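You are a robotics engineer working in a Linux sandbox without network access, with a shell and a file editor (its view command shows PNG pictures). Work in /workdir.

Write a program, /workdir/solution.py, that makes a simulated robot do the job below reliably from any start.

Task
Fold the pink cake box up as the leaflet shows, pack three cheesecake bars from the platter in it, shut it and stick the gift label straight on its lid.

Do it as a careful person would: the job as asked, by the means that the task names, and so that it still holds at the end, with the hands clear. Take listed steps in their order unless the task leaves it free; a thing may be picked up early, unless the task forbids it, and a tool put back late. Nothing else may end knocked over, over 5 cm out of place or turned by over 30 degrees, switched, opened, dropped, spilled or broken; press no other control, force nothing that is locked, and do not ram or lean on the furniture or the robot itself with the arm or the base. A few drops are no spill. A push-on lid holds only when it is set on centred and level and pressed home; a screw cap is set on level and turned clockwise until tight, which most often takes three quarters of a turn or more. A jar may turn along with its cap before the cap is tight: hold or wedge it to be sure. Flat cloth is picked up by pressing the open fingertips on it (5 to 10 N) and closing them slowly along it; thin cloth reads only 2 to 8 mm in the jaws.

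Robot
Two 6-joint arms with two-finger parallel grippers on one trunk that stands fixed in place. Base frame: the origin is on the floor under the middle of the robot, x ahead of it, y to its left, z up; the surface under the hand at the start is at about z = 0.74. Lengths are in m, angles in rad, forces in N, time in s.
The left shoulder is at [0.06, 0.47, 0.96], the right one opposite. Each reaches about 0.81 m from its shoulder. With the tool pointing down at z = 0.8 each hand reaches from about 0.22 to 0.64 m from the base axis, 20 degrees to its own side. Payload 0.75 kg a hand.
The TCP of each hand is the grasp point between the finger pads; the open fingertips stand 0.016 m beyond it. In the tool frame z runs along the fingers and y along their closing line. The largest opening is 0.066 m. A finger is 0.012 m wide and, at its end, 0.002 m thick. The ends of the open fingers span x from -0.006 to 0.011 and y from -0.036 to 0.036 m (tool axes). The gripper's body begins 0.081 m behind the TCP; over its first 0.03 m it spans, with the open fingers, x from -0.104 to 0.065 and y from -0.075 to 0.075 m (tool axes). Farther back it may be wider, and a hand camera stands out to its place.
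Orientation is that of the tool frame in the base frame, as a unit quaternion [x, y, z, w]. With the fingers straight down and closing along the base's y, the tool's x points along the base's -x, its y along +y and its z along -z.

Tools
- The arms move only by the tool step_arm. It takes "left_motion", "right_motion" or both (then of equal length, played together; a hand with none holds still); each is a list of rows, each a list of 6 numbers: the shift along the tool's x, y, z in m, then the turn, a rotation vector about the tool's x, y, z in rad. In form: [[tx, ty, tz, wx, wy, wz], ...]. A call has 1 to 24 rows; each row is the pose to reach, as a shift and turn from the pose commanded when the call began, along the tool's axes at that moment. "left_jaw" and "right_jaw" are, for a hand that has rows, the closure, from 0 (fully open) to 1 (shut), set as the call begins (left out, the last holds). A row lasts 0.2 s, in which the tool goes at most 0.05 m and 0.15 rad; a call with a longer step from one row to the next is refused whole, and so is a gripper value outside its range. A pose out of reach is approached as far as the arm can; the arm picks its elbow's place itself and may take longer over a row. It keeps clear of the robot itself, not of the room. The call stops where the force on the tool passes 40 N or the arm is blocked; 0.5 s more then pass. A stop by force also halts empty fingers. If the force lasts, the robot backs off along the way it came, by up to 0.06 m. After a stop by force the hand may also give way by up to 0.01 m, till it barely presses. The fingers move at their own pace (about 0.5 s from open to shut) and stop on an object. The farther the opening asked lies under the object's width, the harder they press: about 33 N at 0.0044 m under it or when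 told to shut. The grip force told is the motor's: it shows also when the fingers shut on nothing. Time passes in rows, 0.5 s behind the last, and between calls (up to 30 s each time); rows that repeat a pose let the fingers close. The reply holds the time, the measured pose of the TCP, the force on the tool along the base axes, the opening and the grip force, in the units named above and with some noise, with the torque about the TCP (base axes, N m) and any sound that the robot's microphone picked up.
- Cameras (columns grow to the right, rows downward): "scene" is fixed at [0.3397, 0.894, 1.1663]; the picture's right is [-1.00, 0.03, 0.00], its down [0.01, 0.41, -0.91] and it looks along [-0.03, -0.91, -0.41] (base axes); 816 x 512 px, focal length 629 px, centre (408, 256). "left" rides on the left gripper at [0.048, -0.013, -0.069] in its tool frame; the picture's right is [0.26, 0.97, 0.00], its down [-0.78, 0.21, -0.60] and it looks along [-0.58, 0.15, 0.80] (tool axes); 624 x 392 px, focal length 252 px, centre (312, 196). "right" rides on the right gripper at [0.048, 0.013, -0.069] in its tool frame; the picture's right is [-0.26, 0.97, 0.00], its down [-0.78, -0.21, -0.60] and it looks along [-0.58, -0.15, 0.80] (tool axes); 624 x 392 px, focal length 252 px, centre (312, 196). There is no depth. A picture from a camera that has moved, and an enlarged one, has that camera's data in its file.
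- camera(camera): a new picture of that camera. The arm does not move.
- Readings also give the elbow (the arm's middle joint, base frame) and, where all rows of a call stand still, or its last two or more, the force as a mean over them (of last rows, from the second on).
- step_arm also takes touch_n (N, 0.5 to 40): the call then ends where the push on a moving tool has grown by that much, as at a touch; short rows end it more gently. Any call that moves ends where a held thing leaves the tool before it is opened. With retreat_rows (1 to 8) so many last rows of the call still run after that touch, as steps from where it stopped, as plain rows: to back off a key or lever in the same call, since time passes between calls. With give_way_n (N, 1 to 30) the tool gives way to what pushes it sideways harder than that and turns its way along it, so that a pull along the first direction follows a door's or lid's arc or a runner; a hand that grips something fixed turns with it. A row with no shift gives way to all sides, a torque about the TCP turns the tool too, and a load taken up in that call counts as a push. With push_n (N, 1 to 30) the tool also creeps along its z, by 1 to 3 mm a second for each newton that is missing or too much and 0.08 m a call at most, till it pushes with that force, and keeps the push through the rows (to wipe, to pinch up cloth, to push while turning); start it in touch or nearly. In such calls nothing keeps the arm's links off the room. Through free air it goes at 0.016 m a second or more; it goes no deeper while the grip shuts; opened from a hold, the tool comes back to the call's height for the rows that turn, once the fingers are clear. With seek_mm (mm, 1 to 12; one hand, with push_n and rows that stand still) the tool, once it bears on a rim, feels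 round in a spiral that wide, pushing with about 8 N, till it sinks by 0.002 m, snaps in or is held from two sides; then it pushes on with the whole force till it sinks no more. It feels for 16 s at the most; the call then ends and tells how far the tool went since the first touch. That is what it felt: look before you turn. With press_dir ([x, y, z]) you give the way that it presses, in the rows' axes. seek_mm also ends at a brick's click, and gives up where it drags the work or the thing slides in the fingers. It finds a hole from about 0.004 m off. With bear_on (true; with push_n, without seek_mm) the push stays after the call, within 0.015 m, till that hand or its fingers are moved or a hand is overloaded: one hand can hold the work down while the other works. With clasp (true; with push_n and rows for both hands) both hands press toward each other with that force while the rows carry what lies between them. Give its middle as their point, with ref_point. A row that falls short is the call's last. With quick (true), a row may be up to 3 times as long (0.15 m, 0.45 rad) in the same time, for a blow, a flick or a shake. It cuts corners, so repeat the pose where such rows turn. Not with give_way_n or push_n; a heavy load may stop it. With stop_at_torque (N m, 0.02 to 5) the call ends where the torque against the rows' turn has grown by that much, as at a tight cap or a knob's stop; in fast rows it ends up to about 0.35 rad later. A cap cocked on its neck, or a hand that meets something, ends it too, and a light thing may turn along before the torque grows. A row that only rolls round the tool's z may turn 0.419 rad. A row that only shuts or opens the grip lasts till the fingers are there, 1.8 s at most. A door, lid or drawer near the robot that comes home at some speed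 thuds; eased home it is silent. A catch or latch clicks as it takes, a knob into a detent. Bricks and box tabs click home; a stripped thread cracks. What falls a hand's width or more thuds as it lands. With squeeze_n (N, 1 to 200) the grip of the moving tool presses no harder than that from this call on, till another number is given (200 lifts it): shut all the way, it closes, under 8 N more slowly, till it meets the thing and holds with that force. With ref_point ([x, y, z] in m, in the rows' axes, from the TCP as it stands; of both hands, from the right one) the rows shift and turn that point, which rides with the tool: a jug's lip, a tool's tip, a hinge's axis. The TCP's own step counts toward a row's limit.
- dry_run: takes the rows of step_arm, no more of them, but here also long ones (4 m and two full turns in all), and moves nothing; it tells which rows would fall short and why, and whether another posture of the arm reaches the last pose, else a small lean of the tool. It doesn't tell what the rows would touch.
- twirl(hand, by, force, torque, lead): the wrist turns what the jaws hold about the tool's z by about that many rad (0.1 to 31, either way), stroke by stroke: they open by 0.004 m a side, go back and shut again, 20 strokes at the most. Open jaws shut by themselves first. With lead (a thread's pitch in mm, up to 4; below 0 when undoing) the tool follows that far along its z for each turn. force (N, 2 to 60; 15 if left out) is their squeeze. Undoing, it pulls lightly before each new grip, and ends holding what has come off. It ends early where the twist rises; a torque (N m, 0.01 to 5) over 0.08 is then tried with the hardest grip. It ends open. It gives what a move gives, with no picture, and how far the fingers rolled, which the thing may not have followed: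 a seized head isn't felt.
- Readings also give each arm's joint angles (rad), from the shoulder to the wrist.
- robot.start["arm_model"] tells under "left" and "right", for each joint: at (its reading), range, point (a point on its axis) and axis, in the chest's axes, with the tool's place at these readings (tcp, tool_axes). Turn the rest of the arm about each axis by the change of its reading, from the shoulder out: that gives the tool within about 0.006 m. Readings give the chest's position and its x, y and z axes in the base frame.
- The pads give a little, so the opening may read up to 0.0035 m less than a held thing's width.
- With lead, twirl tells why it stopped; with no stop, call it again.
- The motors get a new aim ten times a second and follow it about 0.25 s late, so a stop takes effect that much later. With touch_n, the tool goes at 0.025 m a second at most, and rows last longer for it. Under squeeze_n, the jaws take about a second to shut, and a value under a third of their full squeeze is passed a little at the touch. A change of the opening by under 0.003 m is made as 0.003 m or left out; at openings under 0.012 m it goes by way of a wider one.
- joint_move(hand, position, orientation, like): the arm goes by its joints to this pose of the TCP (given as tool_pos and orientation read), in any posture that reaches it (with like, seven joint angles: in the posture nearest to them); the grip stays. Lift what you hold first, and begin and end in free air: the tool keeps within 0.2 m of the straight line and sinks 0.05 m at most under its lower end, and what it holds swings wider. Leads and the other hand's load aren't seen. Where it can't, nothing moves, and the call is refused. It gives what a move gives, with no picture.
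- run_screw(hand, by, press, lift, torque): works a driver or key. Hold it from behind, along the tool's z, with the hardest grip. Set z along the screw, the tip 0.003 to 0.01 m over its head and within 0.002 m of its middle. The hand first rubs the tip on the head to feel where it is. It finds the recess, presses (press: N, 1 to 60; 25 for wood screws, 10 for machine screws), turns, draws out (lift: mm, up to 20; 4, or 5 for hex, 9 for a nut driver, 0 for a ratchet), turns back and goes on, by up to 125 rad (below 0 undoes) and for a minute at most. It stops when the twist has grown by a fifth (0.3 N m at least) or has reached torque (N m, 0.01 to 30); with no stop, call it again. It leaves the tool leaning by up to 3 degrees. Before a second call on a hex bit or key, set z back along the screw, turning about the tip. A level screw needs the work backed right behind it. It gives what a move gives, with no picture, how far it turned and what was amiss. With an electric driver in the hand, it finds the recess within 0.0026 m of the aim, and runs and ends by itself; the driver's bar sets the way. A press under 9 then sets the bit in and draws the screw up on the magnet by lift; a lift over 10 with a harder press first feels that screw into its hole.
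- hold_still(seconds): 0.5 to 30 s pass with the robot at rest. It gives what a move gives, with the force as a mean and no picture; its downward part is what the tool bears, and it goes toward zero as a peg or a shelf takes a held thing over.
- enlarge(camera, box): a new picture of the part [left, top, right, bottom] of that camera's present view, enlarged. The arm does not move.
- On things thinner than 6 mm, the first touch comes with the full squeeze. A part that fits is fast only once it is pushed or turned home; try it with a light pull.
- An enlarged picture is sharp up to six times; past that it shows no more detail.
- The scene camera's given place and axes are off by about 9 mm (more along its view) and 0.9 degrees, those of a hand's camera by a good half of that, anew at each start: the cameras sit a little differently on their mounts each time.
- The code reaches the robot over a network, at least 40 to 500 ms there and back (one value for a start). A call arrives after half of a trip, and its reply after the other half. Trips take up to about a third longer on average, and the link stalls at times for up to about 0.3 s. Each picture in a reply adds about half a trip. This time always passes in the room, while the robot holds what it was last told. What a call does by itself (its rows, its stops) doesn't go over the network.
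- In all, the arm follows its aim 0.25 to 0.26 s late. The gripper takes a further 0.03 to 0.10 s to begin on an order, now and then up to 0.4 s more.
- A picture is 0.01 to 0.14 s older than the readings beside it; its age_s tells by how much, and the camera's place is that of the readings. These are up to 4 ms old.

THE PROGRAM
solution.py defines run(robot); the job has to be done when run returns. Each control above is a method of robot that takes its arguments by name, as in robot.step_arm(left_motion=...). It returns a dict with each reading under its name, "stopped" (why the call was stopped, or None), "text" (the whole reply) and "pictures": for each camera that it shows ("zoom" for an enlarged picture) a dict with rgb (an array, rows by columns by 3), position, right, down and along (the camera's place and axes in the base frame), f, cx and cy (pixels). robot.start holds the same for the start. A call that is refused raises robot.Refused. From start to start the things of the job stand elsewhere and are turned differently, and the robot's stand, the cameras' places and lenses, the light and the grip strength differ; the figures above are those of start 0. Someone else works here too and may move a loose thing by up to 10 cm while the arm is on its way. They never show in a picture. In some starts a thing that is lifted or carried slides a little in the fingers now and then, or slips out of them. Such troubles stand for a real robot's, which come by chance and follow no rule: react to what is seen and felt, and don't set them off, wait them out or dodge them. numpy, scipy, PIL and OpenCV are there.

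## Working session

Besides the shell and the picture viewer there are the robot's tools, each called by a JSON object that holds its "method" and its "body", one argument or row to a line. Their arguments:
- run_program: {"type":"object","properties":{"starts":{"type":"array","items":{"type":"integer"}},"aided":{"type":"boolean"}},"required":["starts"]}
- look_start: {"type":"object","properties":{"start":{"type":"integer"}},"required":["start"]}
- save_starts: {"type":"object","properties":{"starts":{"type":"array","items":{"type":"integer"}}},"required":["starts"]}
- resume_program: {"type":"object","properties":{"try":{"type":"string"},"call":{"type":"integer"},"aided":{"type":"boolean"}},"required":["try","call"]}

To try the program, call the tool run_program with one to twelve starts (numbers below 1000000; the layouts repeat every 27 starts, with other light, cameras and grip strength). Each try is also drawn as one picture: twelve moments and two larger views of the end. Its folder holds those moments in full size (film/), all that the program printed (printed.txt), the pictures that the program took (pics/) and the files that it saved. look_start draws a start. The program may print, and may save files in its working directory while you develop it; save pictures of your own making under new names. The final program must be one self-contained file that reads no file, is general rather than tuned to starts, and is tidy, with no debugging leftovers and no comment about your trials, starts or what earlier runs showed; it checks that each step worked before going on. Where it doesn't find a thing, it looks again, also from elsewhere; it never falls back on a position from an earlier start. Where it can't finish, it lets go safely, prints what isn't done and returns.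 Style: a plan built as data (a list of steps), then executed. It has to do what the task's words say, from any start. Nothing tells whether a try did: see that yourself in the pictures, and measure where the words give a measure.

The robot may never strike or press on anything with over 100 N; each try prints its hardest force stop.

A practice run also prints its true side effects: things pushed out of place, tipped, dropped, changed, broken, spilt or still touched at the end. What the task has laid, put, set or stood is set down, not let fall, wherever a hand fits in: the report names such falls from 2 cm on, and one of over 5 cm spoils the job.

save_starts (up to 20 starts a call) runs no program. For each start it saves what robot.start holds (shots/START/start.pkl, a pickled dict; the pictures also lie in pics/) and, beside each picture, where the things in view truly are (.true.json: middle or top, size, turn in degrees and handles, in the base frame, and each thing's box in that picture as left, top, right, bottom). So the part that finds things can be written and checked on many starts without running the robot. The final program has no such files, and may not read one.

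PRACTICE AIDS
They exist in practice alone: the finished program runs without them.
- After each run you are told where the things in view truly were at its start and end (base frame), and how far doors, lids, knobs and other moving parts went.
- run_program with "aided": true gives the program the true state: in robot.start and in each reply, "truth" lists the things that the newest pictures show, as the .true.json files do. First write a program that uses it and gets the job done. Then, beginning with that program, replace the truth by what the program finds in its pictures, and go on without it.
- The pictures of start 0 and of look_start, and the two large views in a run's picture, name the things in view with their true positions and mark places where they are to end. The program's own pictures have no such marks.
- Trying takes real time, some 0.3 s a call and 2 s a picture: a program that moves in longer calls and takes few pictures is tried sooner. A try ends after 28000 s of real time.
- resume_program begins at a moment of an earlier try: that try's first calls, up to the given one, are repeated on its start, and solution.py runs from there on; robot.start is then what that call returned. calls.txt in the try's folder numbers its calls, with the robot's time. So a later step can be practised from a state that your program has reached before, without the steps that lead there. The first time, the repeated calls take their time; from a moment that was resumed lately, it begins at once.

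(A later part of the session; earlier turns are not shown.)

{"method": "run_program", "body": {
  "starts": [15,17,18,20,21,22,23,24,25,26],
  "aided": true
}}

```text
start 15: the program ran to its end; ended at 1234 s after 639 calls; force stops 0; side effects: none; picture: runs/103_start15/film.png
truly, at the start (base frame, m): pink cake box middle [0.316, -0.031, 0.741], turned -108.0 degrees; cheesecake bar middle [0.485, 0.307, 0.758], turned 89.0 degrees; pink cake box inside top [0.32, -0.032, 0.743], turned -108.0 degrees; cheesecake bar middle [0.407, 0.306, 0.758], turned 93.0 degrees; cheesecake bar middle [0.563, 0.309, 0.758], turned 94.0 degrees; gift label middle [0.433, -0.403, 0.815], turned -64.0 degrees; pink cake box left inner wall middle [0.376, 0.154, 0.741], turned to 0.0 degrees (shut 90.0, open 0.0); pink cake box left wall top middle [0.365, 0.121, 0.741], turned to 0.0 degrees (shut 90.0, open 0.0); pink cake box left outer wall middle [0.355, 0.088, 0.741], turned to -0.0 degrees (shut 90.0, open 0.0); pink cake box left front ear middle [0.269, 0.105, 0.741], turned to -0.0 degrees (shut 90.0, open 0.0); pink cake box left back ear middle [0.434, 0.052, 0.741], turned to 0.0 degrees (shut 90.0, open 0.0); platter middle [0.485, 0.307, 0.743], turned 91.0 degrees; pink cake box front wall middle [0.233, -0.004, 0.741], turned to 0.0 degrees (shut 90.0, open 0.0); pink cake box left lid wing middle [0.515, 0.016, 0.741], turned to 0.0 degrees (shut 90.0, open 0.0); pink cake box right outer wall middle [0.278, -0.15, 0.741], turned to -0.0 degrees (shut 90.0, open 0.0); pink cake box right front ear middle [0.198, -0.113, 0.741], turned to -0.0 degrees (shut 90.0, open 0.0)
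truly, at the end (base frame, m): pink cake box middle [0.337, 0.002, 0.741], turned -87.0 degrees; cheesecake bar middle [0.485, 0.307, 0.758], turned 89.0 degrees; pink cake box inside top [0.341, 0.002, 0.743], turned -87.0 degrees; cheesecake bar middle [0.407, 0.306, 0.758], turned 93.0 degrees; cheesecake bar middle [0.563, 0.309, 0.758], turned 94.0 degrees; gift label middle [0.433, -0.403, 0.815], turned -64.0 degrees; pink cake box left lid wing middle [0.397, 0.11, 0.859], turned to 0.0 degrees (shut 90.0, open 0.0); pink cake box right lid wing middle [0.406, -0.101, 0.859], turned to 0.0 degrees (shut 90.0, open 0.0); pink cake box left wall top middle [0.333, 0.092, 0.805], turned to 87.4 degrees (shut 90.0, open 0.0); pink cake box right inner wall middle [0.346, -0.19, 0.755], turned to 22.6 degrees (shut 90.0, open 0.0); pink cake box left outer wall middle [0.333, 0.095, 0.773], turned to 89.5 degrees (shut 90.0, open 0.0); pink cake box right wall top middle [0.344, -0.158, 0.742], turned to 1.0 degrees (shut 90.0, open 0.0); pink cake box left front ear middle [0.301, 0.09, 0.772], turned to 89.5 degrees (shut 90.0, open 0.0); pink cake box right front ear middle [0.309, -0.091, 0.772], turned to 86.8 degrees (shut 90.0, open 0.0); pink cake box left inner wall middle [0.334, 0.088, 0.774], turned to 91.9 degrees (shut 90.0, open 0.0); pink cake box left back ear middle [0.366, 0.093, 0.772], turned to 89.5 degrees (shut 90.0, open 0.0)
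truly, parts that move: pink cake box left inner wall turns from 90 (shut) to 0 (open) degrees: 0 at the start, 0 to 110 on the way, 91.9 at the end; pink cake box left wall top turns from 90 (shut) to 0 (open) degrees: 0 at the start, -3.6 to 87.8 on the way, 87.4 at the end; pink cake box left outer wall turns from 90 (shut) to 0 (open) degrees: -0 at the start, -0.1 to 90.4 on the way, 89.5 at the end; pink cake box left front ear turns from 90 (shut) to 0 (open) degrees: -0 at the start, -19.3 to 145.3 on the way, 89.5 at the end; pink cake box left back ear turns from 90 (shut) to 0 (open) degrees: 0 at the start, -51.8 to 142.8 on the way, 89.5 at the end; pink cake box front wall turns from 90 (shut) to 0 (open) degrees: 0 at the start, 0 to 151.6 on the way, 88.7 at the end; pink cake box left lid wing turns from 90 (shut) to 0 (open) degrees: 0 at the start, 0 to 0 on the way, 0 at the end; pink cake box right outer wall turns from 90 (shut) to 0 (open) degrees: -0 at the start, -0.2 to 0.5 on the way, 0.5 at the end
END step 13 t=1234 real 1386 | F=89 B=88 lid=-4 LFE=90 LBE=90 LO=90 LT=87 LI=92 RFE=87 RBE=83 RI=23 | 0.337 0.002 -87 tilt 0

start 17: the program ran to its end; ended at 1219 s after 688 calls; force stops 0; side effects: none; picture: runs/103_start17/film.png
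truly, at the start (base frame, m): pink cake box middle [0.294, -0.084, 0.741], turned -82.0 degrees; cheesecake bar middle [0.31, 0.438, 0.758], turned 34.0 degrees; pink cake box inside top [0.298, -0.084, 0.743], turned -82.0 degrees; cheesecake bar middle [0.393, 0.306, 0.758], turned 35.0 degrees; cheesecake bar middle [0.352, 0.372, 0.758], turned 30.0 degrees; gift label middle [0.459, -0.411, 0.815], turned -94.0 degrees; pink cake box back wall middle [0.382, -0.073, 0.741], turned to -0.0 degrees (shut 90.0, open 0.0); pink cake box right back ear middle [0.396, -0.187, 0.741], turned to 0.0 degrees (shut 90.0, open 0.0); pink cake box right outer wall middle [0.311, -0.208, 0.741], turned to -0.0 degrees (shut 90.0, open 0.0); pink cake box lid middle [0.467, -0.061, 0.741], turned to -0.0 degrees (shut 90.0, open 0.0); pink cake box left back ear middle [0.365, 0.041, 0.741], turned to 0.0 degrees (shut 90.0, open 0.0); pink cake box front wall middle [0.207, -0.096, 0.741], turned to 0.0 degrees (shut 90.0, open 0.0); pink cake box left outer wall middle [0.278, 0.039, 0.741], turned to -0.0 degrees (shut 90.0, open 0.0); platter middle [0.352, 0.372, 0.743], turned 32.0 degrees; pink cake box right wall top middle [0.316, -0.243, 0.741], turned to 0.0 degrees (shut 90.0, open 0.0); pink cake box right lid wing middle [0.482, -0.166, 0.741], turned to 0.0 degrees (shut 90.0, open 0.0)
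truly, at the end (base frame, m): pink cake box middle [0.33, -0.008, 0.741], turned -87.0 degrees; cheesecake bar middle [0.31, 0.438, 0.758], turned 34.0 degrees; pink cake box inside top [0.334, -0.008, 0.743], turned -87.0 degrees; cheesecake bar middle [0.393, 0.306, 0.758], turned 35.0 degrees; cheesecake bar middle [0.352, 0.372, 0.758], turned 30.0 degrees; gift label middle [0.459, -0.411, 0.815], turned -94.0 degrees; pink cake box left lid wing middle [0.391, 0.1, 0.859], turned to 0.0 degrees (shut 90.0, open 0.0); pink cake box right lid wing middle [0.403, -0.11, 0.859], turned to 0.0 degrees (shut 90.0, open 0.0); pink cake box right inner wall middle [0.34, -0.2, 0.754], turned to 22.9 degrees (shut 90.0, open 0.0); pink cake box left wall top middle [0.325, 0.082, 0.805], turned to 87.0 degrees (shut 90.0, open 0.0); pink cake box right front ear middle [0.302, -0.101, 0.772], turned to 87.8 degrees (shut 90.0, open 0.0); pink cake box right wall top middle [0.338, -0.168, 0.742], turned to 1.0 degrees (shut 90.0, open 0.0); platter middle [0.352, 0.372, 0.743], turned 32.0 degrees; pink cake box left outer wall middle [0.325, 0.085, 0.773], turned to 89.5 degrees (shut 90.0, open 0.0); pink cake box left front ear middle [0.292, 0.08, 0.772], turned to 89.5 degrees (shut 90.0, open 0.0); pink cake box left inner wall middle [0.325, 0.078, 0.774], turned to 92.3 degrees (shut 90.0, open 0.0)
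truly, parts that move: pink cake box back wall turns from 90 (shut) to 0 (open) degrees: -0 at the start, -0.5 to 153 on the way, 88.1 at the end; pink cake box right back ear turns from 90 (shut) to 0 (open) degrees: 0 at the start, -47.4 to 143.4 on the way, 84.7 at the end; pink cake box right outer wall turns from 90 (shut) to 0 (open) degrees: -0 at the start, -0.2 to 0.4 on the way, 0.1 at the end; pink cake box lid turns from 90 (shut) to 0 (open) degrees: -0 at the start, -18.6 to 2.1 on the way, -7.2 at the end; pink cake box left back ear turns from 90 (shut) to 0 (open) degrees: 0 at the start, -44.5 to 142.8 on the way, 84.5 at the end; pink cake box front wall turns from 90 (shut) to 0 (open) degrees: 0 at the start, 0 to 145.2 on the way, 88 at the end; pink cake box left outer wall turns from 90 (shut) to 0 (open) degrees: -0 at the start, -0.2 to 90.4 on the way, 89.5 at the end; pink cake box right wall top turns from 90 (shut) to 0 (open) degrees: 0 at the start, -0.7 to 3.4 on the way, 1 at the end
END step 13 t=1219 real 1358 | F=88 B=88 lid=-7 LFE=90 LBE=84 LO=90 LT=87 LI=92 RFE=88 RBE=85 RI=23 | 0.330 -0.008 -87 tilt 0

start 18: the program ran to its end; ended at 1295 s after 732 calls; force stops 0; side effects: none; picture: runs/103_start18/film.png
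truly, at the start (base frame, m): pink cake box middle [0.485, 0.029, 0.741], turned 76.0 degrees; cheesecake bar middle [0.419, 0.403, 0.758], turned -76.0 degrees; pink cake box inside top [0.481, 0.03, 0.743], turned 76.0 degrees; cheesecake bar middle [0.496, 0.418, 0.758], turned -81.0 degrees; cheesecake bar middle [0.572, 0.432, 0.758], turned -77.0 degrees; gift label middle [0.448, -0.324, 0.815], turned -115.0 degrees; pink cake box left back ear middle [0.373, -0.061, 0.741], turned to 0.0 degrees (shut 90.0, open 0.0); pink cake box left lid wing middle [0.29, -0.03, 0.741], turned to 0.0 degrees (shut 90.0, open 0.0); pink cake box back wall middle [0.399, 0.051, 0.741], turned to -0.0 degrees (shut 90.0, open 0.0); pink cake box lid middle [0.316, 0.072, 0.741], turned to -0.0 degrees (shut 90.0, open 0.0); pink cake box left outer wall middle [0.454, -0.092, 0.741], turned to -0.0 degrees (shut 90.0, open 0.0); pink cake box left wall top middle [0.446, -0.126, 0.741], turned to 0.0 degrees (shut 90.0, open 0.0); pink cake box tuck flap middle [0.235, 0.092, 0.741], turned to -0.0 degrees (shut 90.0, open 0.0); pink cake box left inner wall middle [0.437, -0.159, 0.741], turned to 0.0 degrees (shut 90.0, open 0.0); pink cake box right lid wing middle [0.341, 0.174, 0.741], turned to 0.0 degrees (shut 90.0, open 0.0); pink cake box right back ear middle [0.429, 0.162, 0.741], turned to 0.0 degrees (shut 90.0, open 0.0)
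truly, at the end (base frame, m): pink cake box middle [0.338, 0.0, 0.741], turned -90.0 degrees; cheesecake bar middle [0.419, 0.403, 0.758], turned -76.0 degrees; pink cake box inside top [0.342, 0.0, 0.743], turned -90.0 degrees; cheesecake bar middle [0.496, 0.418, 0.758], turned -81.0 degrees; cheesecake bar middle [0.572, 0.432, 0.758], turned -77.0 degrees; gift label middle [0.448, -0.324, 0.815], turned -115.0 degrees; pink cake box left lid wing middle [0.399, 0.105, 0.86], turned to 0.0 degrees (shut 90.0, open 0.0); pink cake box right lid wing middle [0.4, -0.105, 0.86], turned to 0.2 degrees (shut 90.0, open 0.0); pink cake box right inner wall middle [0.339, -0.192, 0.754], turned to 21.1 degrees (shut 90.0, open 0.0); pink cake box left wall top middle [0.338, 0.09, 0.805], turned to 87.3 degrees (shut 90.0, open 0.0); pink cake box right wall top middle [0.339, -0.16, 0.742], turned to 1.0 degrees (shut 90.0, open 0.0); pink cake box left front ear middle [0.305, 0.09, 0.772], turned to 89.5 degrees (shut 90.0, open 0.0); pink cake box left outer wall middle [0.338, 0.093, 0.773], turned to 89.5 degrees (shut 90.0, open 0.0); pink cake box right front ear middle [0.306, -0.091, 0.772], turned to 87.0 degrees (shut 90.0, open 0.0); pink cake box left inner wall middle [0.338, 0.086, 0.774], turned to 92.0 degrees (shut 90.0, open 0.0); pink cake box tuck flap middle [0.403, 0.0, 0.942], turned to 0.1 degrees (shut 90.0, open 0.0)
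truly, parts that move: pink cake box left back ear turns from 90 (shut) to 0 (open) degrees: 0 at the start, -65.9 to 141.5 on the way, 83.7 at the end; pink cake box left lid wing turns from 90 (shut) to 0 (open) degrees: 0 at the start, 0 to 0.3 on the way, 0 at the end; pink cake box back wall turns from 90 (shut) to 0 (open) degrees: -0 at the start, -0.4 to 159.3 on the way, 88.1 at the end; pink cake box lid turns from 90 (shut) to 0 (open) degrees: -0 at the start, -10.8 to 0.6 on the way, -0.8 at the end; pink cake box left outer wall turns from 90 (shut) to 0 (open) degrees: -0 at the start, -0.2 to 90.4 on the way, 89.5 at the end; pink cake box left wall top turns from 90 (shut) to 0 (open) degrees: 0 at the start, -2.8 to 88.2 on the way, 87.3 at the end; pink cake box tuck flap turns from 90 (shut) to 0 (open) degrees: -0 at the start, -0 to 0.2 on the way, 0.1 at the end; pink cake box left inner wall turns from 90 (shut) to 0 (open) degrees: 0 at the start, 0 to 108 on the way, 92 at the end
END step 13 t=1295 real 1506 | F=88 B=88 LFE=90 LBE=84 LO=90 LT=87 LI=92 RFE=87 RBE=82 RI=21 | 0.338 0.000 -90 tilt 0

start 20: the program ran to its end; ended at 1043 s after 623 calls; force stops 0; side effects: none; picture: runs/103_start20/film.png
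truly, at the start (base frame, m): pink cake box middle [0.427, -0.014, 0.741], turned 76.0 degrees; cheesecake bar middle [0.506, 0.429, 0.758], turned -58.0 degrees; pink cake box inside top [0.423, -0.013, 0.743], turned 76.0 degrees; cheesecake bar middle [0.371, 0.351, 0.758], turned -57.0 degrees; cheesecake bar middle [0.439, 0.39, 0.758], turned -62.0 degrees; gift label middle [0.538, -0.342, 0.815], turned -87.0 degrees; pink cake box left lid wing middle [0.232, -0.074, 0.741], turned to 0.0 degrees (shut 90.0, open 0.0); pink cake box left back ear middle [0.315, -0.105, 0.741], turned to 0.0 degrees (shut 90.0, open 0.0); pink cake box lid middle [0.258, 0.028, 0.741], turned to -0.0 degrees (shut 90.0, open 0.0); pink cake box back wall middle [0.341, 0.007, 0.741], turned to -0.0 degrees (shut 90.0, open 0.0); pink cake box left outer wall middle [0.396, -0.136, 0.741], turned to -0.0 degrees (shut 90.0, open 0.0); pink cake box tuck flap middle [0.177, 0.048, 0.741], turned to -0.0 degrees (shut 90.0, open 0.0); pink cake box left wall top middle [0.388, -0.169, 0.741], turned to 0.0 degrees (shut 90.0, open 0.0); platter middle [0.439, 0.39, 0.743], turned -60.0 degrees; pink cake box left inner wall middle [0.38, -0.203, 0.741], turned to 0.0 degrees (shut 90.0, open 0.0); pink cake box right lid wing middle [0.283, 0.13, 0.741], turned to 0.0 degrees (shut 90.0, open 0.0)
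truly, at the end (base frame, m): pink cake box middle [0.34, -0.002, 0.741], turned -90.0 degrees; cheesecake bar middle [0.506, 0.429, 0.758], turned -58.0 degrees; pink cake box inside top [0.344, -0.002, 0.743], turned -90.0 degrees; cheesecake bar middle [0.371, 0.351, 0.758], turned -57.0 degrees; cheesecake bar middle [0.439, 0.39, 0.758], turned -62.0 degrees; gift label middle [0.538, -0.342, 0.815], turned -87.0 degrees; pink cake box left lid wing middle [0.401, 0.103, 0.86], turned to 0.1 degrees (shut 90.0, open 0.0); pink cake box right lid wing middle [0.401, -0.108, 0.86], turned to 0.2 degrees (shut 90.0, open 0.0); pink cake box right inner wall middle [0.339, -0.194, 0.754], turned to 22.4 degrees (shut 90.0, open 0.0); pink cake box left wall top middle [0.34, 0.088, 0.805], turned to 86.2 degrees (shut 90.0, open 0.0); pink cake box right wall top middle [0.339, -0.162, 0.742], turned to 1.1 degrees (shut 90.0, open 0.0); pink cake box left front ear middle [0.307, 0.088, 0.772], turned to 89.5 degrees (shut 90.0, open 0.0); pink cake box left outer wall middle [0.34, 0.091, 0.773], turned to 89.6 degrees (shut 90.0, open 0.0); pink cake box right front ear middle [0.307, -0.093, 0.772], turned to 87.2 degrees (shut 90.0, open 0.0); pink cake box left inner wall middle [0.34, 0.084, 0.774], turned to 93.1 degrees (shut 90.0, open 0.0); pink cake box left back ear middle [0.372, 0.088, 0.772], turned to 89.5 degrees (shut 90.0, open 0.0)
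truly, parts that move: pink cake box left lid wing turns from 90 (shut) to 0 (open) degrees: 0 at the start, 0 to 0.2 on the way, 0.1 at the end; pink cake box left back ear turns from 90 (shut) to 0 (open) degrees: 0 at the start, -57.9 to 140.2 on the way, 89.5 at the end; pink cake box lid turns from 90 (shut) to 0 (open) degrees: -0 at the start, -10.7 to 2.1 on the way, -0.8 at the end; pink cake box back wall turns from 90 (shut) to 0 (open) degrees: -0 at the start, -0.7 to 156.9 on the way, 88.1 at the end; pink cake box left outer wall turns from 90 (shut) to 0 (open) degrees: -0 at the start, -0.1 to 90.4 on the way, 89.6 at the end; pink cake box tuck flap turns from 90 (shut) to 0 (open) degrees: -0 at the start, -0 to 0.2 on the way, 0.1 at the end; pink cake box left wall top turns from 90 (shut) to 0 (open) degrees: 0 at the start, -3.9 to 86.7 on the way, 86.2 at the end; pink cake box left inner wall turns from 90 (shut) to 0 (open) degrees: 0 at the start, 0 to 109.3 on the way, 93.1 at the end
END step 13 t=1043 real 1239 | F=88 B=88 LFE=90 LBE=90 LO=90 LT=86 LI=93 RFE=87 RBE=82 RI=22 | 0.340 -0.002 -90 tilt 0

start 21: the program ran to its end; ended at 1119 s after 607 calls; force stops 0; side effects: none; picture: runs/103_start21/film.png
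truly, at the start (base frame, m): pink cake box middle [0.339, 0.062, 0.741], turned -93.0 degrees; cheesecake bar middle [0.622, 0.351, 0.758], turned 108.0 degrees; pink cake box inside top [0.343, 0.062, 0.743], turned -93.0 degrees; cheesecake bar middle [0.471, 0.31, 0.758], turned 107.0 degrees; cheesecake bar middle [0.547, 0.331, 0.758], turned 103.0 degrees; gift label middle [0.437, -0.317, 0.815], turned -98.0 degrees; pink cake box right front ear middle [0.246, -0.048, 0.741], turned to -0.0 degrees (shut 90.0, open 0.0); pink cake box right outer wall middle [0.332, -0.063, 0.741], turned to -0.0 degrees (shut 90.0, open 0.0); pink cake box front wall middle [0.252, 0.067, 0.741], turned to 0.0 degrees (shut 90.0, open 0.0); pink cake box right wall top middle [0.33, -0.097, 0.741], turned to 0.0 degrees (shut 90.0, open 0.0); pink cake box right inner wall middle [0.328, -0.132, 0.741], turned to 0.0 degrees (shut 90.0, open 0.0); pink cake box right back ear middle [0.419, -0.057, 0.741], turned to 0.0 degrees (shut 90.0, open 0.0); pink cake box back wall middle [0.427, 0.057, 0.741], turned to -0.0 degrees (shut 90.0, open 0.0); pink cake box left inner wall middle [0.35, 0.256, 0.741], turned to 0.0 degrees (shut 90.0, open 0.0); pink cake box left front ear middle [0.259, 0.182, 0.741], turned to -0.0 degrees (shut 90.0, open 0.0); pink cake box left wall top middle [0.348, 0.222, 0.741], turned to 0.0 degrees (shut 90.0, open 0.0)
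truly, at the end (base frame, m): pink cake box middle [0.344, 0.001, 0.741], turned -90.0 degrees; cheesecake bar middle [0.622, 0.351, 0.758], turned 108.0 degrees; pink cake box inside top [0.348, 0.001, 0.743], turned -90.0 degrees; cheesecake bar middle [0.471, 0.31, 0.758], turned 107.0 degrees; gift label middle [0.437, -0.317, 0.815], turned -98.0 degrees; pink cake box left lid wing middle [0.409, 0.107, 0.859], turned to 0.0 degrees (shut 90.0, open 0.0); pink cake box right lid wing middle [0.409, -0.104, 0.859], turned to 0.1 degrees (shut 90.0, open 0.0); pink cake box left wall top middle [0.344, 0.092, 0.805], turned to 87.1 degrees (shut 90.0, open 0.0); pink cake box right inner wall middle [0.345, -0.19, 0.754], turned to 22.0 degrees (shut 90.0, open 0.0); pink cake box left front ear middle [0.312, 0.091, 0.772], turned to 89.5 degrees (shut 90.0, open 0.0); pink cake box left outer wall middle [0.344, 0.095, 0.773], turned to 89.5 degrees (shut 90.0, open 0.0); pink cake box right wall top middle [0.345, -0.158, 0.742], turned to 1.0 degrees (shut 90.0, open 0.0); pink cake box left inner wall middle [0.344, 0.088, 0.774], turned to 92.3 degrees (shut 90.0, open 0.0); pink cake box right front ear middle [0.312, -0.091, 0.772], turned to 84.7 degrees (shut 90.0, open 0.0); pink cake box left back ear middle [0.377, 0.092, 0.772], turned to 89.5 degrees (shut 90.0, open 0.0); pink cake box right back ear middle [0.377, -0.092, 0.772], turned to 82.5 degrees (shut 90.0, open 0.0)
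truly, parts that move: pink cake box right front ear turns from 90 (shut) to 0 (open) degrees: -0 at the start, -33.4 to 143.2 on the way, 84.7 at the end; pink cake box right outer wall turns from 90 (shut) to 0 (open) degrees: -0 at the start, -0.2 to 0.6 on the way, 0.1 at the end; pink cake box front wall turns from 90 (shut) to 0 (open) degrees: 0 at the start, 0 to 149.8 on the way, 88.1 at the end; pink cake box right wall top turns from 90 (shut) to 0 (open) degrees: 0 at the start, -1.1 to 2.3 on the way, 1 at the end; pink cake box right inner wall turns from 90 (shut) to 0 (open) degrees: 0 at the start, 0 to 47.5 on the way, 22 at the end; pink cake box right back ear turns from 90 (shut) to 0 (open) degrees: 0 at the start, -66.5 to 139.8 on the way, 82.5 at the end; pink cake box back wall turns from 90 (shut) to 0 (open) degrees: -0 at the start, -0.4 to 158.7 on the way, 88.1 at the end; pink cake box left inner wall turns from 90 (shut) to 0 (open) degrees: 0 at the start, 0 to 109.4 on the way, 92.3 at the end
END step 13 t=1119 real 1259 | F=88 B=88 lid=-5 LFE=90 LBE=90 LO=90 LT=87 LI=92 RFE=85 RBE=82 RI=22 | 0.344 0.001 -90 tilt 0

start 22: the program ran to its end; ended at 1098 s after 636 calls; force stops 1, the hardest at 40 N; side effects: none; picture: runs/103_start22/film.png
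truly, at the start (base frame, m): pink cake box middle [0.262, 0.084, 0.741], turned -88.0 degrees; cheesecake bar middle [0.491, 0.385, 0.758], turned 24.0 degrees; pink cake box inside top [0.266, 0.085, 0.743], turned -88.0 degrees; cheesecake bar middle [0.436, 0.53, 0.758], turned 23.0 degrees; cheesecake bar middle [0.463, 0.457, 0.758], turned 19.0 degrees; gift label middle [0.341, -0.366, 0.815], turned -64.0 degrees; pink cake box right outer wall middle [0.266, -0.041, 0.741], turned to -0.0 degrees (shut 90.0, open 0.0); platter middle [0.463, 0.457, 0.743], turned 21.0 degrees; pink cake box right back ear middle [0.352, -0.028, 0.741], turned to 0.0 degrees (shut 90.0, open 0.0); pink cake box right wall top middle [0.267, -0.075, 0.741], turned to 0.0 degrees (shut 90.0, open 0.0); pink cake box right inner wall middle [0.268, -0.11, 0.741], turned to 0.0 degrees (shut 90.0, open 0.0); pink cake box right front ear middle [0.179, -0.033, 0.741], turned to -0.0 degrees (shut 90.0, open 0.0); pink cake box back wall middle [0.35, 0.087, 0.741], turned to -0.0 degrees (shut 90.0, open 0.0); pink cake box right lid wing middle [0.44, -0.016, 0.741], turned to 0.0 degrees (shut 90.0, open 0.0); pink cake box front wall middle [0.174, 0.082, 0.741], turned to 0.0 degrees (shut 90.0, open 0.0); pink cake box lid middle [0.436, 0.089, 0.741], turned to -0.0 degrees (shut 90.0, open 0.0)
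truly, at the end (base frame, m): pink cake box middle [0.344, 0.002, 0.741], turned -90.0 degrees; cheesecake bar middle [0.491, 0.385, 0.758], turned 24.0 degrees; pink cake box inside top [0.348, 0.002, 0.743], turned -90.0 degrees; cheesecake bar middle [0.436, 0.53, 0.758], turned 23.0 degrees; cheesecake bar middle [0.463, 0.457, 0.758], turned 19.0 degrees; gift label middle [0.341, -0.366, 0.815], turned -64.0 degrees; pink cake box right lid wing middle [0.412, -0.104, 0.859], turned to 0.0 degrees (shut 90.0, open 0.0); pink cake box left lid wing middle [0.412, 0.107, 0.859], turned to 0.0 degrees (shut 90.0, open 0.0); label feeder middle [0.375, -0.349, 0.777], turned -64.0 degrees; pink cake box right inner wall middle [0.345, -0.19, 0.754], turned to 22.0 degrees (shut 90.0, open 0.0); pink cake box left wall top middle [0.344, 0.092, 0.805], turned to 79.9 degrees (shut 90.0, open 0.0); pink cake box right wall top middle [0.345, -0.158, 0.742], turned to 1.1 degrees (shut 90.0, open 0.0); pink cake box right front ear middle [0.312, -0.09, 0.773], turned to 86.7 degrees (shut 90.0, open 0.0); pink cake box left front ear middle [0.311, 0.092, 0.773], turned to 89.5 degrees (shut 90.0, open 0.0); pink cake box left outer wall middle [0.344, 0.095, 0.773], turned to 89.6 degrees (shut 90.0, open 0.0); pink cake box left inner wall middle [0.344, 0.088, 0.775], turned to 99.3 degrees (shut 90.0, open 0.0)
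truly, parts that move: pink cake box right outer wall turns from 90 (shut) to 0 (open) degrees: -0 at the start, -0.1 to 0.8 on the way, 0.1 at the end; pink cake box right back ear turns from 90 (shut) to 0 (open) degrees: 0 at the start, -63.2 to 139.3 on the way, 82.1 at the end; pink cake box right wall top turns from 90 (shut) to 0 (open) degrees: 0 at the start, -1.1 to 1.4 on the way, 1.1 at the end; pink cake box right inner wall turns from 90 (shut) to 0 (open) degrees: 0 at the start, 0 to 47.3 on the way, 22 at the end; pink cake box right front ear turns from 90 (shut) to 0 (open) degrees: -0 at the start, -29 to 146.5 on the way, 86.7 at the end; pink cake box back wall turns from 90 (shut) to 0 (open) degrees: -0 at the start, -0.4 to 157.7 on the way, 87.8 at the end; pink cake box right lid wing turns from 90 (shut) to 0 (open) degrees: 0 at the start, 0 to 0.1 on the way, 0 at the end; pink cake box front wall turns from 90 (shut) to 0 (open) degrees: 0 at the start, 0 to 148.8 on the way, 87.8 at the end
latch the left wall: a move fell short: stopped in row 10 (left hand): the force on the tool passed its limit at 40 N (the readings are from after the stop); the commanded pose is now the measured one
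END step 13 t=1098 real 1237 | F=88 B=88 lid=-7 LFE=90 LBE=90 LO=90 LT=80 LI=99 RFE=87 RBE=82 RI=22 | 0.344 0.002 -90 tilt 0

start 23: the program ran to its end; ended at 1263 s after 713 calls; force stops 1, the hardest at 40 N; side effects: none; picture: runs/103_start23/film.png
truly, at the start (base frame, m): pink cake box middle [0.335, -0.078, 0.741], turned -91.0 degrees; cheesecake bar middle [0.305, 0.433, 0.758], turned -174.0 degrees; pink cake box inside top [0.339, -0.078, 0.743], turned -91.0 degrees; cheesecake bar middle [0.314, 0.278, 0.758], turned -175.0 degrees; cheesecake bar middle [0.31, 0.356, 0.758], turned -179.0 degrees; gift label middle [0.533, -0.32, 0.815], turned -78.0 degrees; pink cake box front wall middle [0.247, -0.076, 0.741], turned to 0.0 degrees (shut 90.0, open 0.0); pink cake box left front ear middle [0.25, 0.039, 0.741], turned to -0.0 degrees (shut 90.0, open 0.0); pink cake box left outer wall middle [0.337, 0.047, 0.741], turned to -0.0 degrees (shut 90.0, open 0.0); pink cake box right front ear middle [0.247, -0.191, 0.741], turned to -0.0 degrees (shut 90.0, open 0.0); pink cake box back wall middle [0.423, -0.079, 0.741], turned to -0.0 degrees (shut 90.0, open 0.0); pink cake box right outer wall middle [0.333, -0.203, 0.741], turned to -0.0 degrees (shut 90.0, open 0.0); pink cake box left wall top middle [0.338, 0.082, 0.741], turned to 0.0 degrees (shut 90.0, open 0.0); pink cake box left back ear middle [0.424, 0.036, 0.741], turned to 0.0 degrees (shut 90.0, open 0.0); pink cake box right wall top middle [0.332, -0.238, 0.741], turned to 0.0 degrees (shut 90.0, open 0.0); pink cake box left inner wall middle [0.338, 0.116, 0.741], turned to 0.0 degrees (shut 90.0, open 0.0)
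truly, at the end (base frame, m): pink cake box middle [0.369, -0.033, 0.741], turned -89.0 degrees; cheesecake bar middle [0.305, 0.433, 0.758], turned -174.0 degrees; pink cake box inside top [0.373, -0.033, 0.743], turned -89.0 degrees; cheesecake bar middle [0.314, 0.278, 0.758], turned -175.0 degrees; cheesecake bar middle [0.31, 0.356, 0.758], turned -179.0 degrees; gift label middle [0.533, -0.32, 0.815], turned -78.0 degrees; pink cake box right lid wing middle [0.431, -0.137, 0.86], turned to 0.1 degrees (shut 90.0, open 0.0); pink cake box right inner wall middle [0.373, -0.225, 0.754], turned to 22.2 degrees (shut 90.0, open 0.0); pink cake box left lid wing middle [0.427, 0.073, 0.86], turned to 0.0 degrees (shut 90.0, open 0.0); pink cake box right front ear middle [0.339, -0.126, 0.772], turned to 85.3 degrees (shut 90.0, open 0.0); platter middle [0.31, 0.356, 0.743], turned -177.0 degrees; pink cake box right wall top middle [0.372, -0.193, 0.742], turned to 0.8 degrees (shut 90.0, open 0.0); pink cake box tuck flap middle [0.432, -0.032, 0.942], turned to 0.0 degrees (shut 90.0, open 0.0); pink cake box right back ear middle [0.404, -0.127, 0.772], turned to 80.2 degrees (shut 90.0, open 0.0); pink cake box right outer wall middle [0.372, -0.158, 0.742], turned to 0.2 degrees (shut 90.0, open 0.0); pink cake box left wall top middle [0.367, 0.057, 0.805], turned to 86.2 degrees (shut 90.0, open 0.0)
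truly, parts that move: pink cake box front wall turns from 90 (shut) to 0 (open) degrees: 0 at the start, 0 to 149.5 on the way, 89 at the end; pink cake box left front ear turns from 90 (shut) to 0 (open) degrees: -0 at the start, -15 to 147.7 on the way, 89.5 at the end; pink cake box left outer wall turns from 90 (shut) to 0 (open) degrees: -0 at the start, -0.2 to 90.3 on the way, 89.6 at the end; pink cake box right front ear turns from 90 (shut) to 0 (open) degrees: -0 at the start, -32.1 to 144.5 on the way, 85.3 at the end; pink cake box back wall turns from 90 (shut) to 0 (open) degrees: -0 at the start, -0.4 to 156.8 on the way, 88.1 at the end; pink cake box right outer wall turns from 90 (shut) to 0 (open) degrees: -0 at the start, -0.1 to 0.5 on the way, 0.2 at the end; pink cake box left wall top turns from 90 (shut) to 0 (open) degrees: 0 at the start, -3.7 to 87 on the way, 86.2 at the end; pink cake box left back ear turns from 90 (shut) to 0 (open) degrees: 0 at the start, -57.7 to 141.1 on the way, 89.5 at the end
latch the left wall: a move fell short: stopped in row 11 (left hand): the force on the tool passed its limit at 40 N (the readings are from after the stop); the commanded pose is now the measured one
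END step 13 t=1263 real 1395 | F=89 B=88 LFE=90 LBE=90 LO=90 LT=86 LI=93 RFE=85 RBE=80 RI=22 | 0.369 -0.033 -89 tilt 0

start 24: the program ran to its end; ended at 1422 s after 766 calls; force stops 1, the hardest at 40 N; side effects: none; picture: runs/103_start24/film.png
truly, at the start (base frame, m): pink cake box middle [0.441, 0.053, 0.741], turned 52.0 degrees; cheesecake bar middle [0.352, 0.412, 0.758], turned 137.0 degrees; pink cake box inside top [0.438, 0.056, 0.743], turned 52.0 degrees; cheesecake bar middle [0.3, 0.353, 0.758], turned 141.0 degrees; cheesecake bar middle [0.403, 0.47, 0.758], turned 142.0 degrees; gift label middle [0.538, -0.252, 0.815], turned -94.0 degrees; platter middle [0.352, 0.412, 0.743], turned 139.0 degrees; pink cake box right lid wing middle [0.368, 0.244, 0.741], turned to 0.0 degrees (shut 90.0, open 0.0); pink cake box right back ear middle [0.443, 0.197, 0.741], turned to 0.0 degrees (shut 90.0, open 0.0); pink cake box left back ear middle [0.302, 0.016, 0.741], turned to 0.0 degrees (shut 90.0, open 0.0); pink cake box left wall top middle [0.343, -0.073, 0.741], turned to 0.0 degrees (shut 90.0, open 0.0); pink cake box left outer wall middle [0.364, -0.045, 0.741], turned to -0.0 degrees (shut 90.0, open 0.0); pink cake box right inner wall middle [0.56, 0.206, 0.741], turned to 0.0 degrees (shut 90.0, open 0.0); pink cake box left inner wall middle [0.322, -0.1, 0.741], turned to 0.0 degrees (shut 90.0, open 0.0); pink cake box left lid wing middle [0.238, 0.078, 0.741], turned to 0.0 degrees (shut 90.0, open 0.0); pink cake box right wall top middle [0.539, 0.179, 0.741], turned to 0.0 degrees (shut 90.0, open 0.0)
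truly, at the end (base frame, m): pink cake box middle [0.339, -0.001, 0.741], turned -90.0 degrees; cheesecake bar middle [0.352, 0.412, 0.758], turned 137.0 degrees; pink cake box inside top [0.343, -0.001, 0.743], turned -90.0 degrees; cheesecake bar middle [0.3, 0.353, 0.758], turned 141.0 degrees; cheesecake bar middle [0.403, 0.47, 0.758], turned 142.0 degrees; gift label middle [0.538, -0.252, 0.815], turned -94.0 degrees; pink cake box left lid wing middle [0.4, 0.104, 0.86], turned to 0.1 degrees (shut 90.0, open 0.0); pink cake box right lid wing middle [0.4, -0.106, 0.86], turned to 0.1 degrees (shut 90.0, open 0.0); pink cake box left wall top middle [0.339, 0.089, 0.805], turned to 88.0 degrees (shut 90.0, open 0.0); pink cake box right inner wall middle [0.34, -0.193, 0.755], turned to 22.1 degrees (shut 90.0, open 0.0); pink cake box left front ear middle [0.307, 0.089, 0.772], turned to 89.5 degrees (shut 90.0, open 0.0); pink cake box left outer wall middle [0.339, 0.093, 0.773], turned to 89.5 degrees (shut 90.0, open 0.0); pink cake box right wall top middle [0.34, -0.161, 0.742], turned to 1.1 degrees (shut 90.0, open 0.0); pink cake box right front ear middle [0.307, -0.094, 0.772], turned to 83.4 degrees (shut 90.0, open 0.0); pink cake box left inner wall middle [0.339, 0.085, 0.774], turned to 91.3 degrees (shut 90.0, open 0.0); pink cake box tuck flap middle [0.404, -0.001, 0.942], turned to 0.2 degrees (shut 90.0, open 0.0)
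truly, parts that move: pink cake box right lid wing turns from 90 (shut) to 0 (open) degrees: 0 at the start, 0 to 0.2 on the way, 0.1 at the end; pink cake box right back ear turns from 90 (shut) to 0 (open) degrees: 0 at the start, -66.3 to 138.9 on the way, 81.9 at the end; pink cake box left back ear turns from 90 (shut) to 0 (open) degrees: 0 at the start, -64.1 to 142.4 on the way, 84.3 at the end; pink cake box left wall top turns from 90 (shut) to 0 (open) degrees: 0 at the start, -4.1 to 88 on the way, 88 at the end; pink cake box left outer wall turns from 90 (shut) to 0 (open) degrees: -0 at the start, -0.1 to 90.4 on the way, 89.5 at the end; pink cake box right inner wall turns from 90 (shut) to 0 (open) degrees: 0 at the start, 0 to 46.7 on the way, 22.1 at the end; pink cake box left inner wall turns from 90 (shut) to 0 (open) degrees: 0 at the start, 0 to 110.1 on the way, 91.3 at the end; pink cake box left lid wing turns from 90 (shut) to 0 (open) degrees: 0 at the start, 0 to 0.2 on the way, 0.1 at the end
raise the front wall more: a move fell short: stopped in row 1 (left hand): the force on the tool passed its limit at 40 N (the readings are from after the stop); the commanded pose is now the measured one
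fold the right back ear: the right hand has no proper hold: its jaws read 0.0 mm
END step 13 t=1422 real 1605 | F=88 B=88 LFE=90 LBE=84 LO=90 LT=88 LI=91 RFE=83 RBE=82 RI=22 | 0.339 -0.001 -90 tilt 0

start 25: the program ran to its end; ended at 1342 s after 722 calls; force stops 0; side effects: none; picture: runs/103_start25/film.png
truly, at the start (base frame, m): pink cake box middle [0.315, -0.058, 0.741], turned -69.0 degrees; cheesecake bar middle [0.422, 0.435, 0.758], turned 1.0 degrees; pink cake box inside top [0.319, -0.057, 0.743], turned -69.0 degrees; cheesecake bar middle [0.42, 0.279, 0.758], turned 2.0 degrees; cheesecake bar middle [0.421, 0.357, 0.758], turned -3.0 degrees; gift label middle [0.52, -0.389, 0.815], turned -59.0 degrees; pink cake box right outer wall middle [0.361, -0.174, 0.741], turned to -0.0 degrees (shut 90.0, open 0.0); pink cake box back wall middle [0.397, -0.026, 0.741], turned to -0.0 degrees (shut 90.0, open 0.0); pink cake box front wall middle [0.234, -0.09, 0.741], turned to 0.0 degrees (shut 90.0, open 0.0); pink cake box right back ear middle [0.438, -0.134, 0.741], turned to 0.0 degrees (shut 90.0, open 0.0); pink cake box right wall top middle [0.373, -0.207, 0.741], turned to 0.0 degrees (shut 90.0, open 0.0); pink cake box right front ear middle [0.276, -0.197, 0.741], turned to -0.0 degrees (shut 90.0, open 0.0); platter middle [0.421, 0.357, 0.743], turned -1.0 degrees; pink cake box right inner wall middle [0.386, -0.239, 0.741], turned to 0.0 degrees (shut 90.0, open 0.0); pink cake box left outer wall middle [0.27, 0.058, 0.741], turned to -0.0 degrees (shut 90.0, open 0.0); pink cake box lid middle [0.478, 0.005, 0.741], turned to -0.0 degrees (shut 90.0, open 0.0)
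truly, at the end (base frame, m): pink cake box middle [0.341, -0.012, 0.741], turned -88.0 degrees; cheesecake bar middle [0.422, 0.435, 0.758], turned 1.0 degrees; pink cake box inside top [0.345, -0.012, 0.743], turned -88.0 degrees; cheesecake bar middle [0.42, 0.279, 0.758], turned 2.0 degrees; cheesecake bar middle [0.421, 0.357, 0.758], turned -3.0 degrees; gift label middle [0.52, -0.389, 0.815], turned -59.0 degrees; pink cake box right lid wing middle [0.405, -0.115, 0.86], turned to 0.0 degrees (shut 90.0, open 0.0); pink cake box left lid wing middle [0.398, 0.095, 0.86], turned to 0.0 degrees (shut 90.0, open 0.0); pink cake box right inner wall middle [0.347, -0.204, 0.754], turned to 19.7 degrees (shut 90.0, open 0.0); pink cake box left wall top middle [0.338, 0.078, 0.805], turned to 87.6 degrees (shut 90.0, open 0.0); pink cake box right front ear middle [0.312, -0.106, 0.772], turned to 83.1 degrees (shut 90.0, open 0.0); pink cake box right wall top middle [0.346, -0.172, 0.742], turned to 0.8 degrees (shut 90.0, open 0.0); pink cake box tuck flap middle [0.406, -0.01, 0.942], turned to -0.0 degrees (shut 90.0, open 0.0); pink cake box left outer wall middle [0.338, 0.082, 0.773], turned to 89.6 degrees (shut 90.0, open 0.0); pink cake box right back ear middle [0.377, -0.103, 0.772], turned to 83.5 degrees (shut 90.0, open 0.0); pink cake box right outer wall middle [0.345, -0.137, 0.742], turned to 0.7 degrees (shut 90.0, open 0.0)
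truly, parts that move: pink cake box right outer wall turns from 90 (shut) to 0 (open) degrees: -0 at the start, -0.2 to 0.9 on the way, 0.7 at the end; pink cake box back wall turns from 90 (shut) to 0 (open) degrees: -0 at the start, -0.4 to 155.5 on the way, 88.1 at the end; pink cake box front wall turns from 90 (shut) to 0 (open) degrees: 0 at the start, 0 to 151.2 on the way, 89.6 at the end; pink cake box right back ear turns from 90 (shut) to 0 (open) degrees: 0 at the start, -55.8 to 141.6 on the way, 83.5 at the end; pink cake box right wall top turns from 90 (shut) to 0 (open) degrees: 0 at the start, -2 to 1.3 on the way, 0.8 at the end; pink cake box right front ear turns from 90 (shut) to 0 (open) degrees: -0 at the start, -38.9 to 140.7 on the way, 83.1 at the end; pink cake box right inner wall turns from 90 (shut) to 0 (open) degrees: 0 at the start, 0 to 46.9 on the way, 19.7 at the end; pink cake box left outer wall turns from 90 (shut) to 0 (open) degrees: -0 at the start, -0.1 to 90 on the way, 89.6 at the end
END step 13 t=1342 real 1397 | F=90 B=88 LFE=90 LBE=90 LO=90 LT=88 LI=92 RFE=83 RBE=84 RI=20 | 0.341 -0.012 -88 tilt 0

start 26: the program ran to its end; ended at 1082 s after 595 calls; force stops 0; side effects: none; picture: runs/103_start26/film.png
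truly, at the start (base frame, m): pink cake box middle [0.366, 0.031, 0.741], turned -70.0 degrees; cheesecake bar middle [0.602, 0.51, 0.758], turned 158.0 degrees; pink cake box inside top [0.369, 0.032, 0.743], turned -70.0 degrees; cheesecake bar middle [0.535, 0.369, 0.758], turned 157.0 degrees; cheesecake bar middle [0.568, 0.439, 0.758], turned 153.0 degrees; gift label middle [0.444, -0.277, 0.815], turned -123.0 degrees; pink cake box front wall middle [0.283, 0.0, 0.741], turned to 0.0 degrees (shut 90.0, open 0.0); pink cake box left inner wall middle [0.299, 0.213, 0.741], turned to 0.0 degrees (shut 90.0, open 0.0); pink cake box left back ear middle [0.407, 0.168, 0.741], turned to 0.0 degrees (shut 90.0, open 0.0); pink cake box left lid wing middle [0.493, 0.19, 0.741], turned to 0.0 degrees (shut 90.0, open 0.0); pink cake box left front ear middle [0.245, 0.109, 0.741], turned to -0.0 degrees (shut 90.0, open 0.0); pink cake box left wall top middle [0.311, 0.181, 0.741], turned to 0.0 degrees (shut 90.0, open 0.0); pink cake box right front ear middle [0.324, -0.107, 0.741], turned to -0.0 degrees (shut 90.0, open 0.0); platter middle [0.568, 0.439, 0.743], turned 155.0 degrees; pink cake box left outer wall middle [0.323, 0.148, 0.741], turned to -0.0 degrees (shut 90.0, open 0.0); pink cake box right outer wall middle [0.409, -0.087, 0.741], turned to -0.0 degrees (shut 90.0, open 0.0)
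truly, at the end (base frame, m): pink cake box middle [0.33, -0.002, 0.741], turned -90.0 degrees; cheesecake bar middle [0.602, 0.51, 0.758], turned 158.0 degrees; pink cake box inside top [0.334, -0.002, 0.743], turned -90.0 degrees; cheesecake bar middle [0.535, 0.369, 0.758], turned 157.0 degrees; cheesecake bar middle [0.568, 0.439, 0.758], turned 153.0 degrees; gift label middle [0.444, -0.277, 0.815], turned -123.0 degrees; pink cake box right lid wing middle [0.394, -0.107, 0.859], turned to 0.0 degrees (shut 90.0, open 0.0); pink cake box left lid wing middle [0.394, 0.103, 0.859], turned to 0.0 degrees (shut 90.0, open 0.0); pink cake box right inner wall middle [0.33, -0.194, 0.754], turned to 21.9 degrees (shut 90.0, open 0.0); pink cake box left wall top middle [0.33, 0.088, 0.805], turned to 88.2 degrees (shut 90.0, open 0.0); pink cake box right wall top middle [0.33, -0.162, 0.742], turned to 0.9 degrees (shut 90.0, open 0.0); pink cake box left front ear middle [0.297, 0.088, 0.773], turned to 89.5 degrees (shut 90.0, open 0.0); pink cake box left outer wall middle [0.33, 0.091, 0.773], turned to 89.5 degrees (shut 90.0, open 0.0); pink cake box right front ear middle [0.297, -0.094, 0.772], turned to 86.4 degrees (shut 90.0, open 0.0); pink cake box left inner wall middle [0.33, 0.084, 0.774], turned to 91.2 degrees (shut 90.0, open 0.0); pink cake box right back ear middle [0.363, -0.096, 0.772], turned to 80.1 degrees (shut 90.0, open 0.0)
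truly, parts that move: pink cake box front wall turns from 90 (shut) to 0 (open) degrees: 0 at the start, 0 to 143.8 on the way, 88 at the end; pink cake box left inner wall turns from 90 (shut) to 0 (open) degrees: 0 at the start, 0 to 110.1 on the way, 91.2 at the end; pink cake box left back ear turns from 90 (shut) to 0 (open) degrees: 0 at the start, -58.9 to 143.1 on the way, 89.5 at the end; pink cake box left lid wing turns from 90 (shut) to 0 (open) degrees: 0 at the start, 0 to 0 on the way, 0 at the end; pink cake box left front ear turns from 90 (shut) to 0 (open) degrees: -0 at the start, -3.7 to 147.4 on the way, 89.5 at the end; pink cake box left wall top turns from 90 (shut) to 0 (open) degrees: 0 at the start, -3.4 to 88.2 on the way, 88.2 at the end; pink cake box right front ear turns from 90 (shut) to 0 (open) degrees: -0 at the start, -16 to 146 on the way, 86.4 at the end; pink cake box left outer wall turns from 90 (shut) to 0 (open) degrees: -0 at the start, -0.1 to 90.3 on the way, 89.5 at the end
END step 13 t=1082 real 1215 | F=88 B=88 lid=-4 LFE=90 LBE=90 LO=90 LT=88 LI=91 RFE=86 RBE=80 RI=22 | 0.330 -0.002 -90 tilt 0
```

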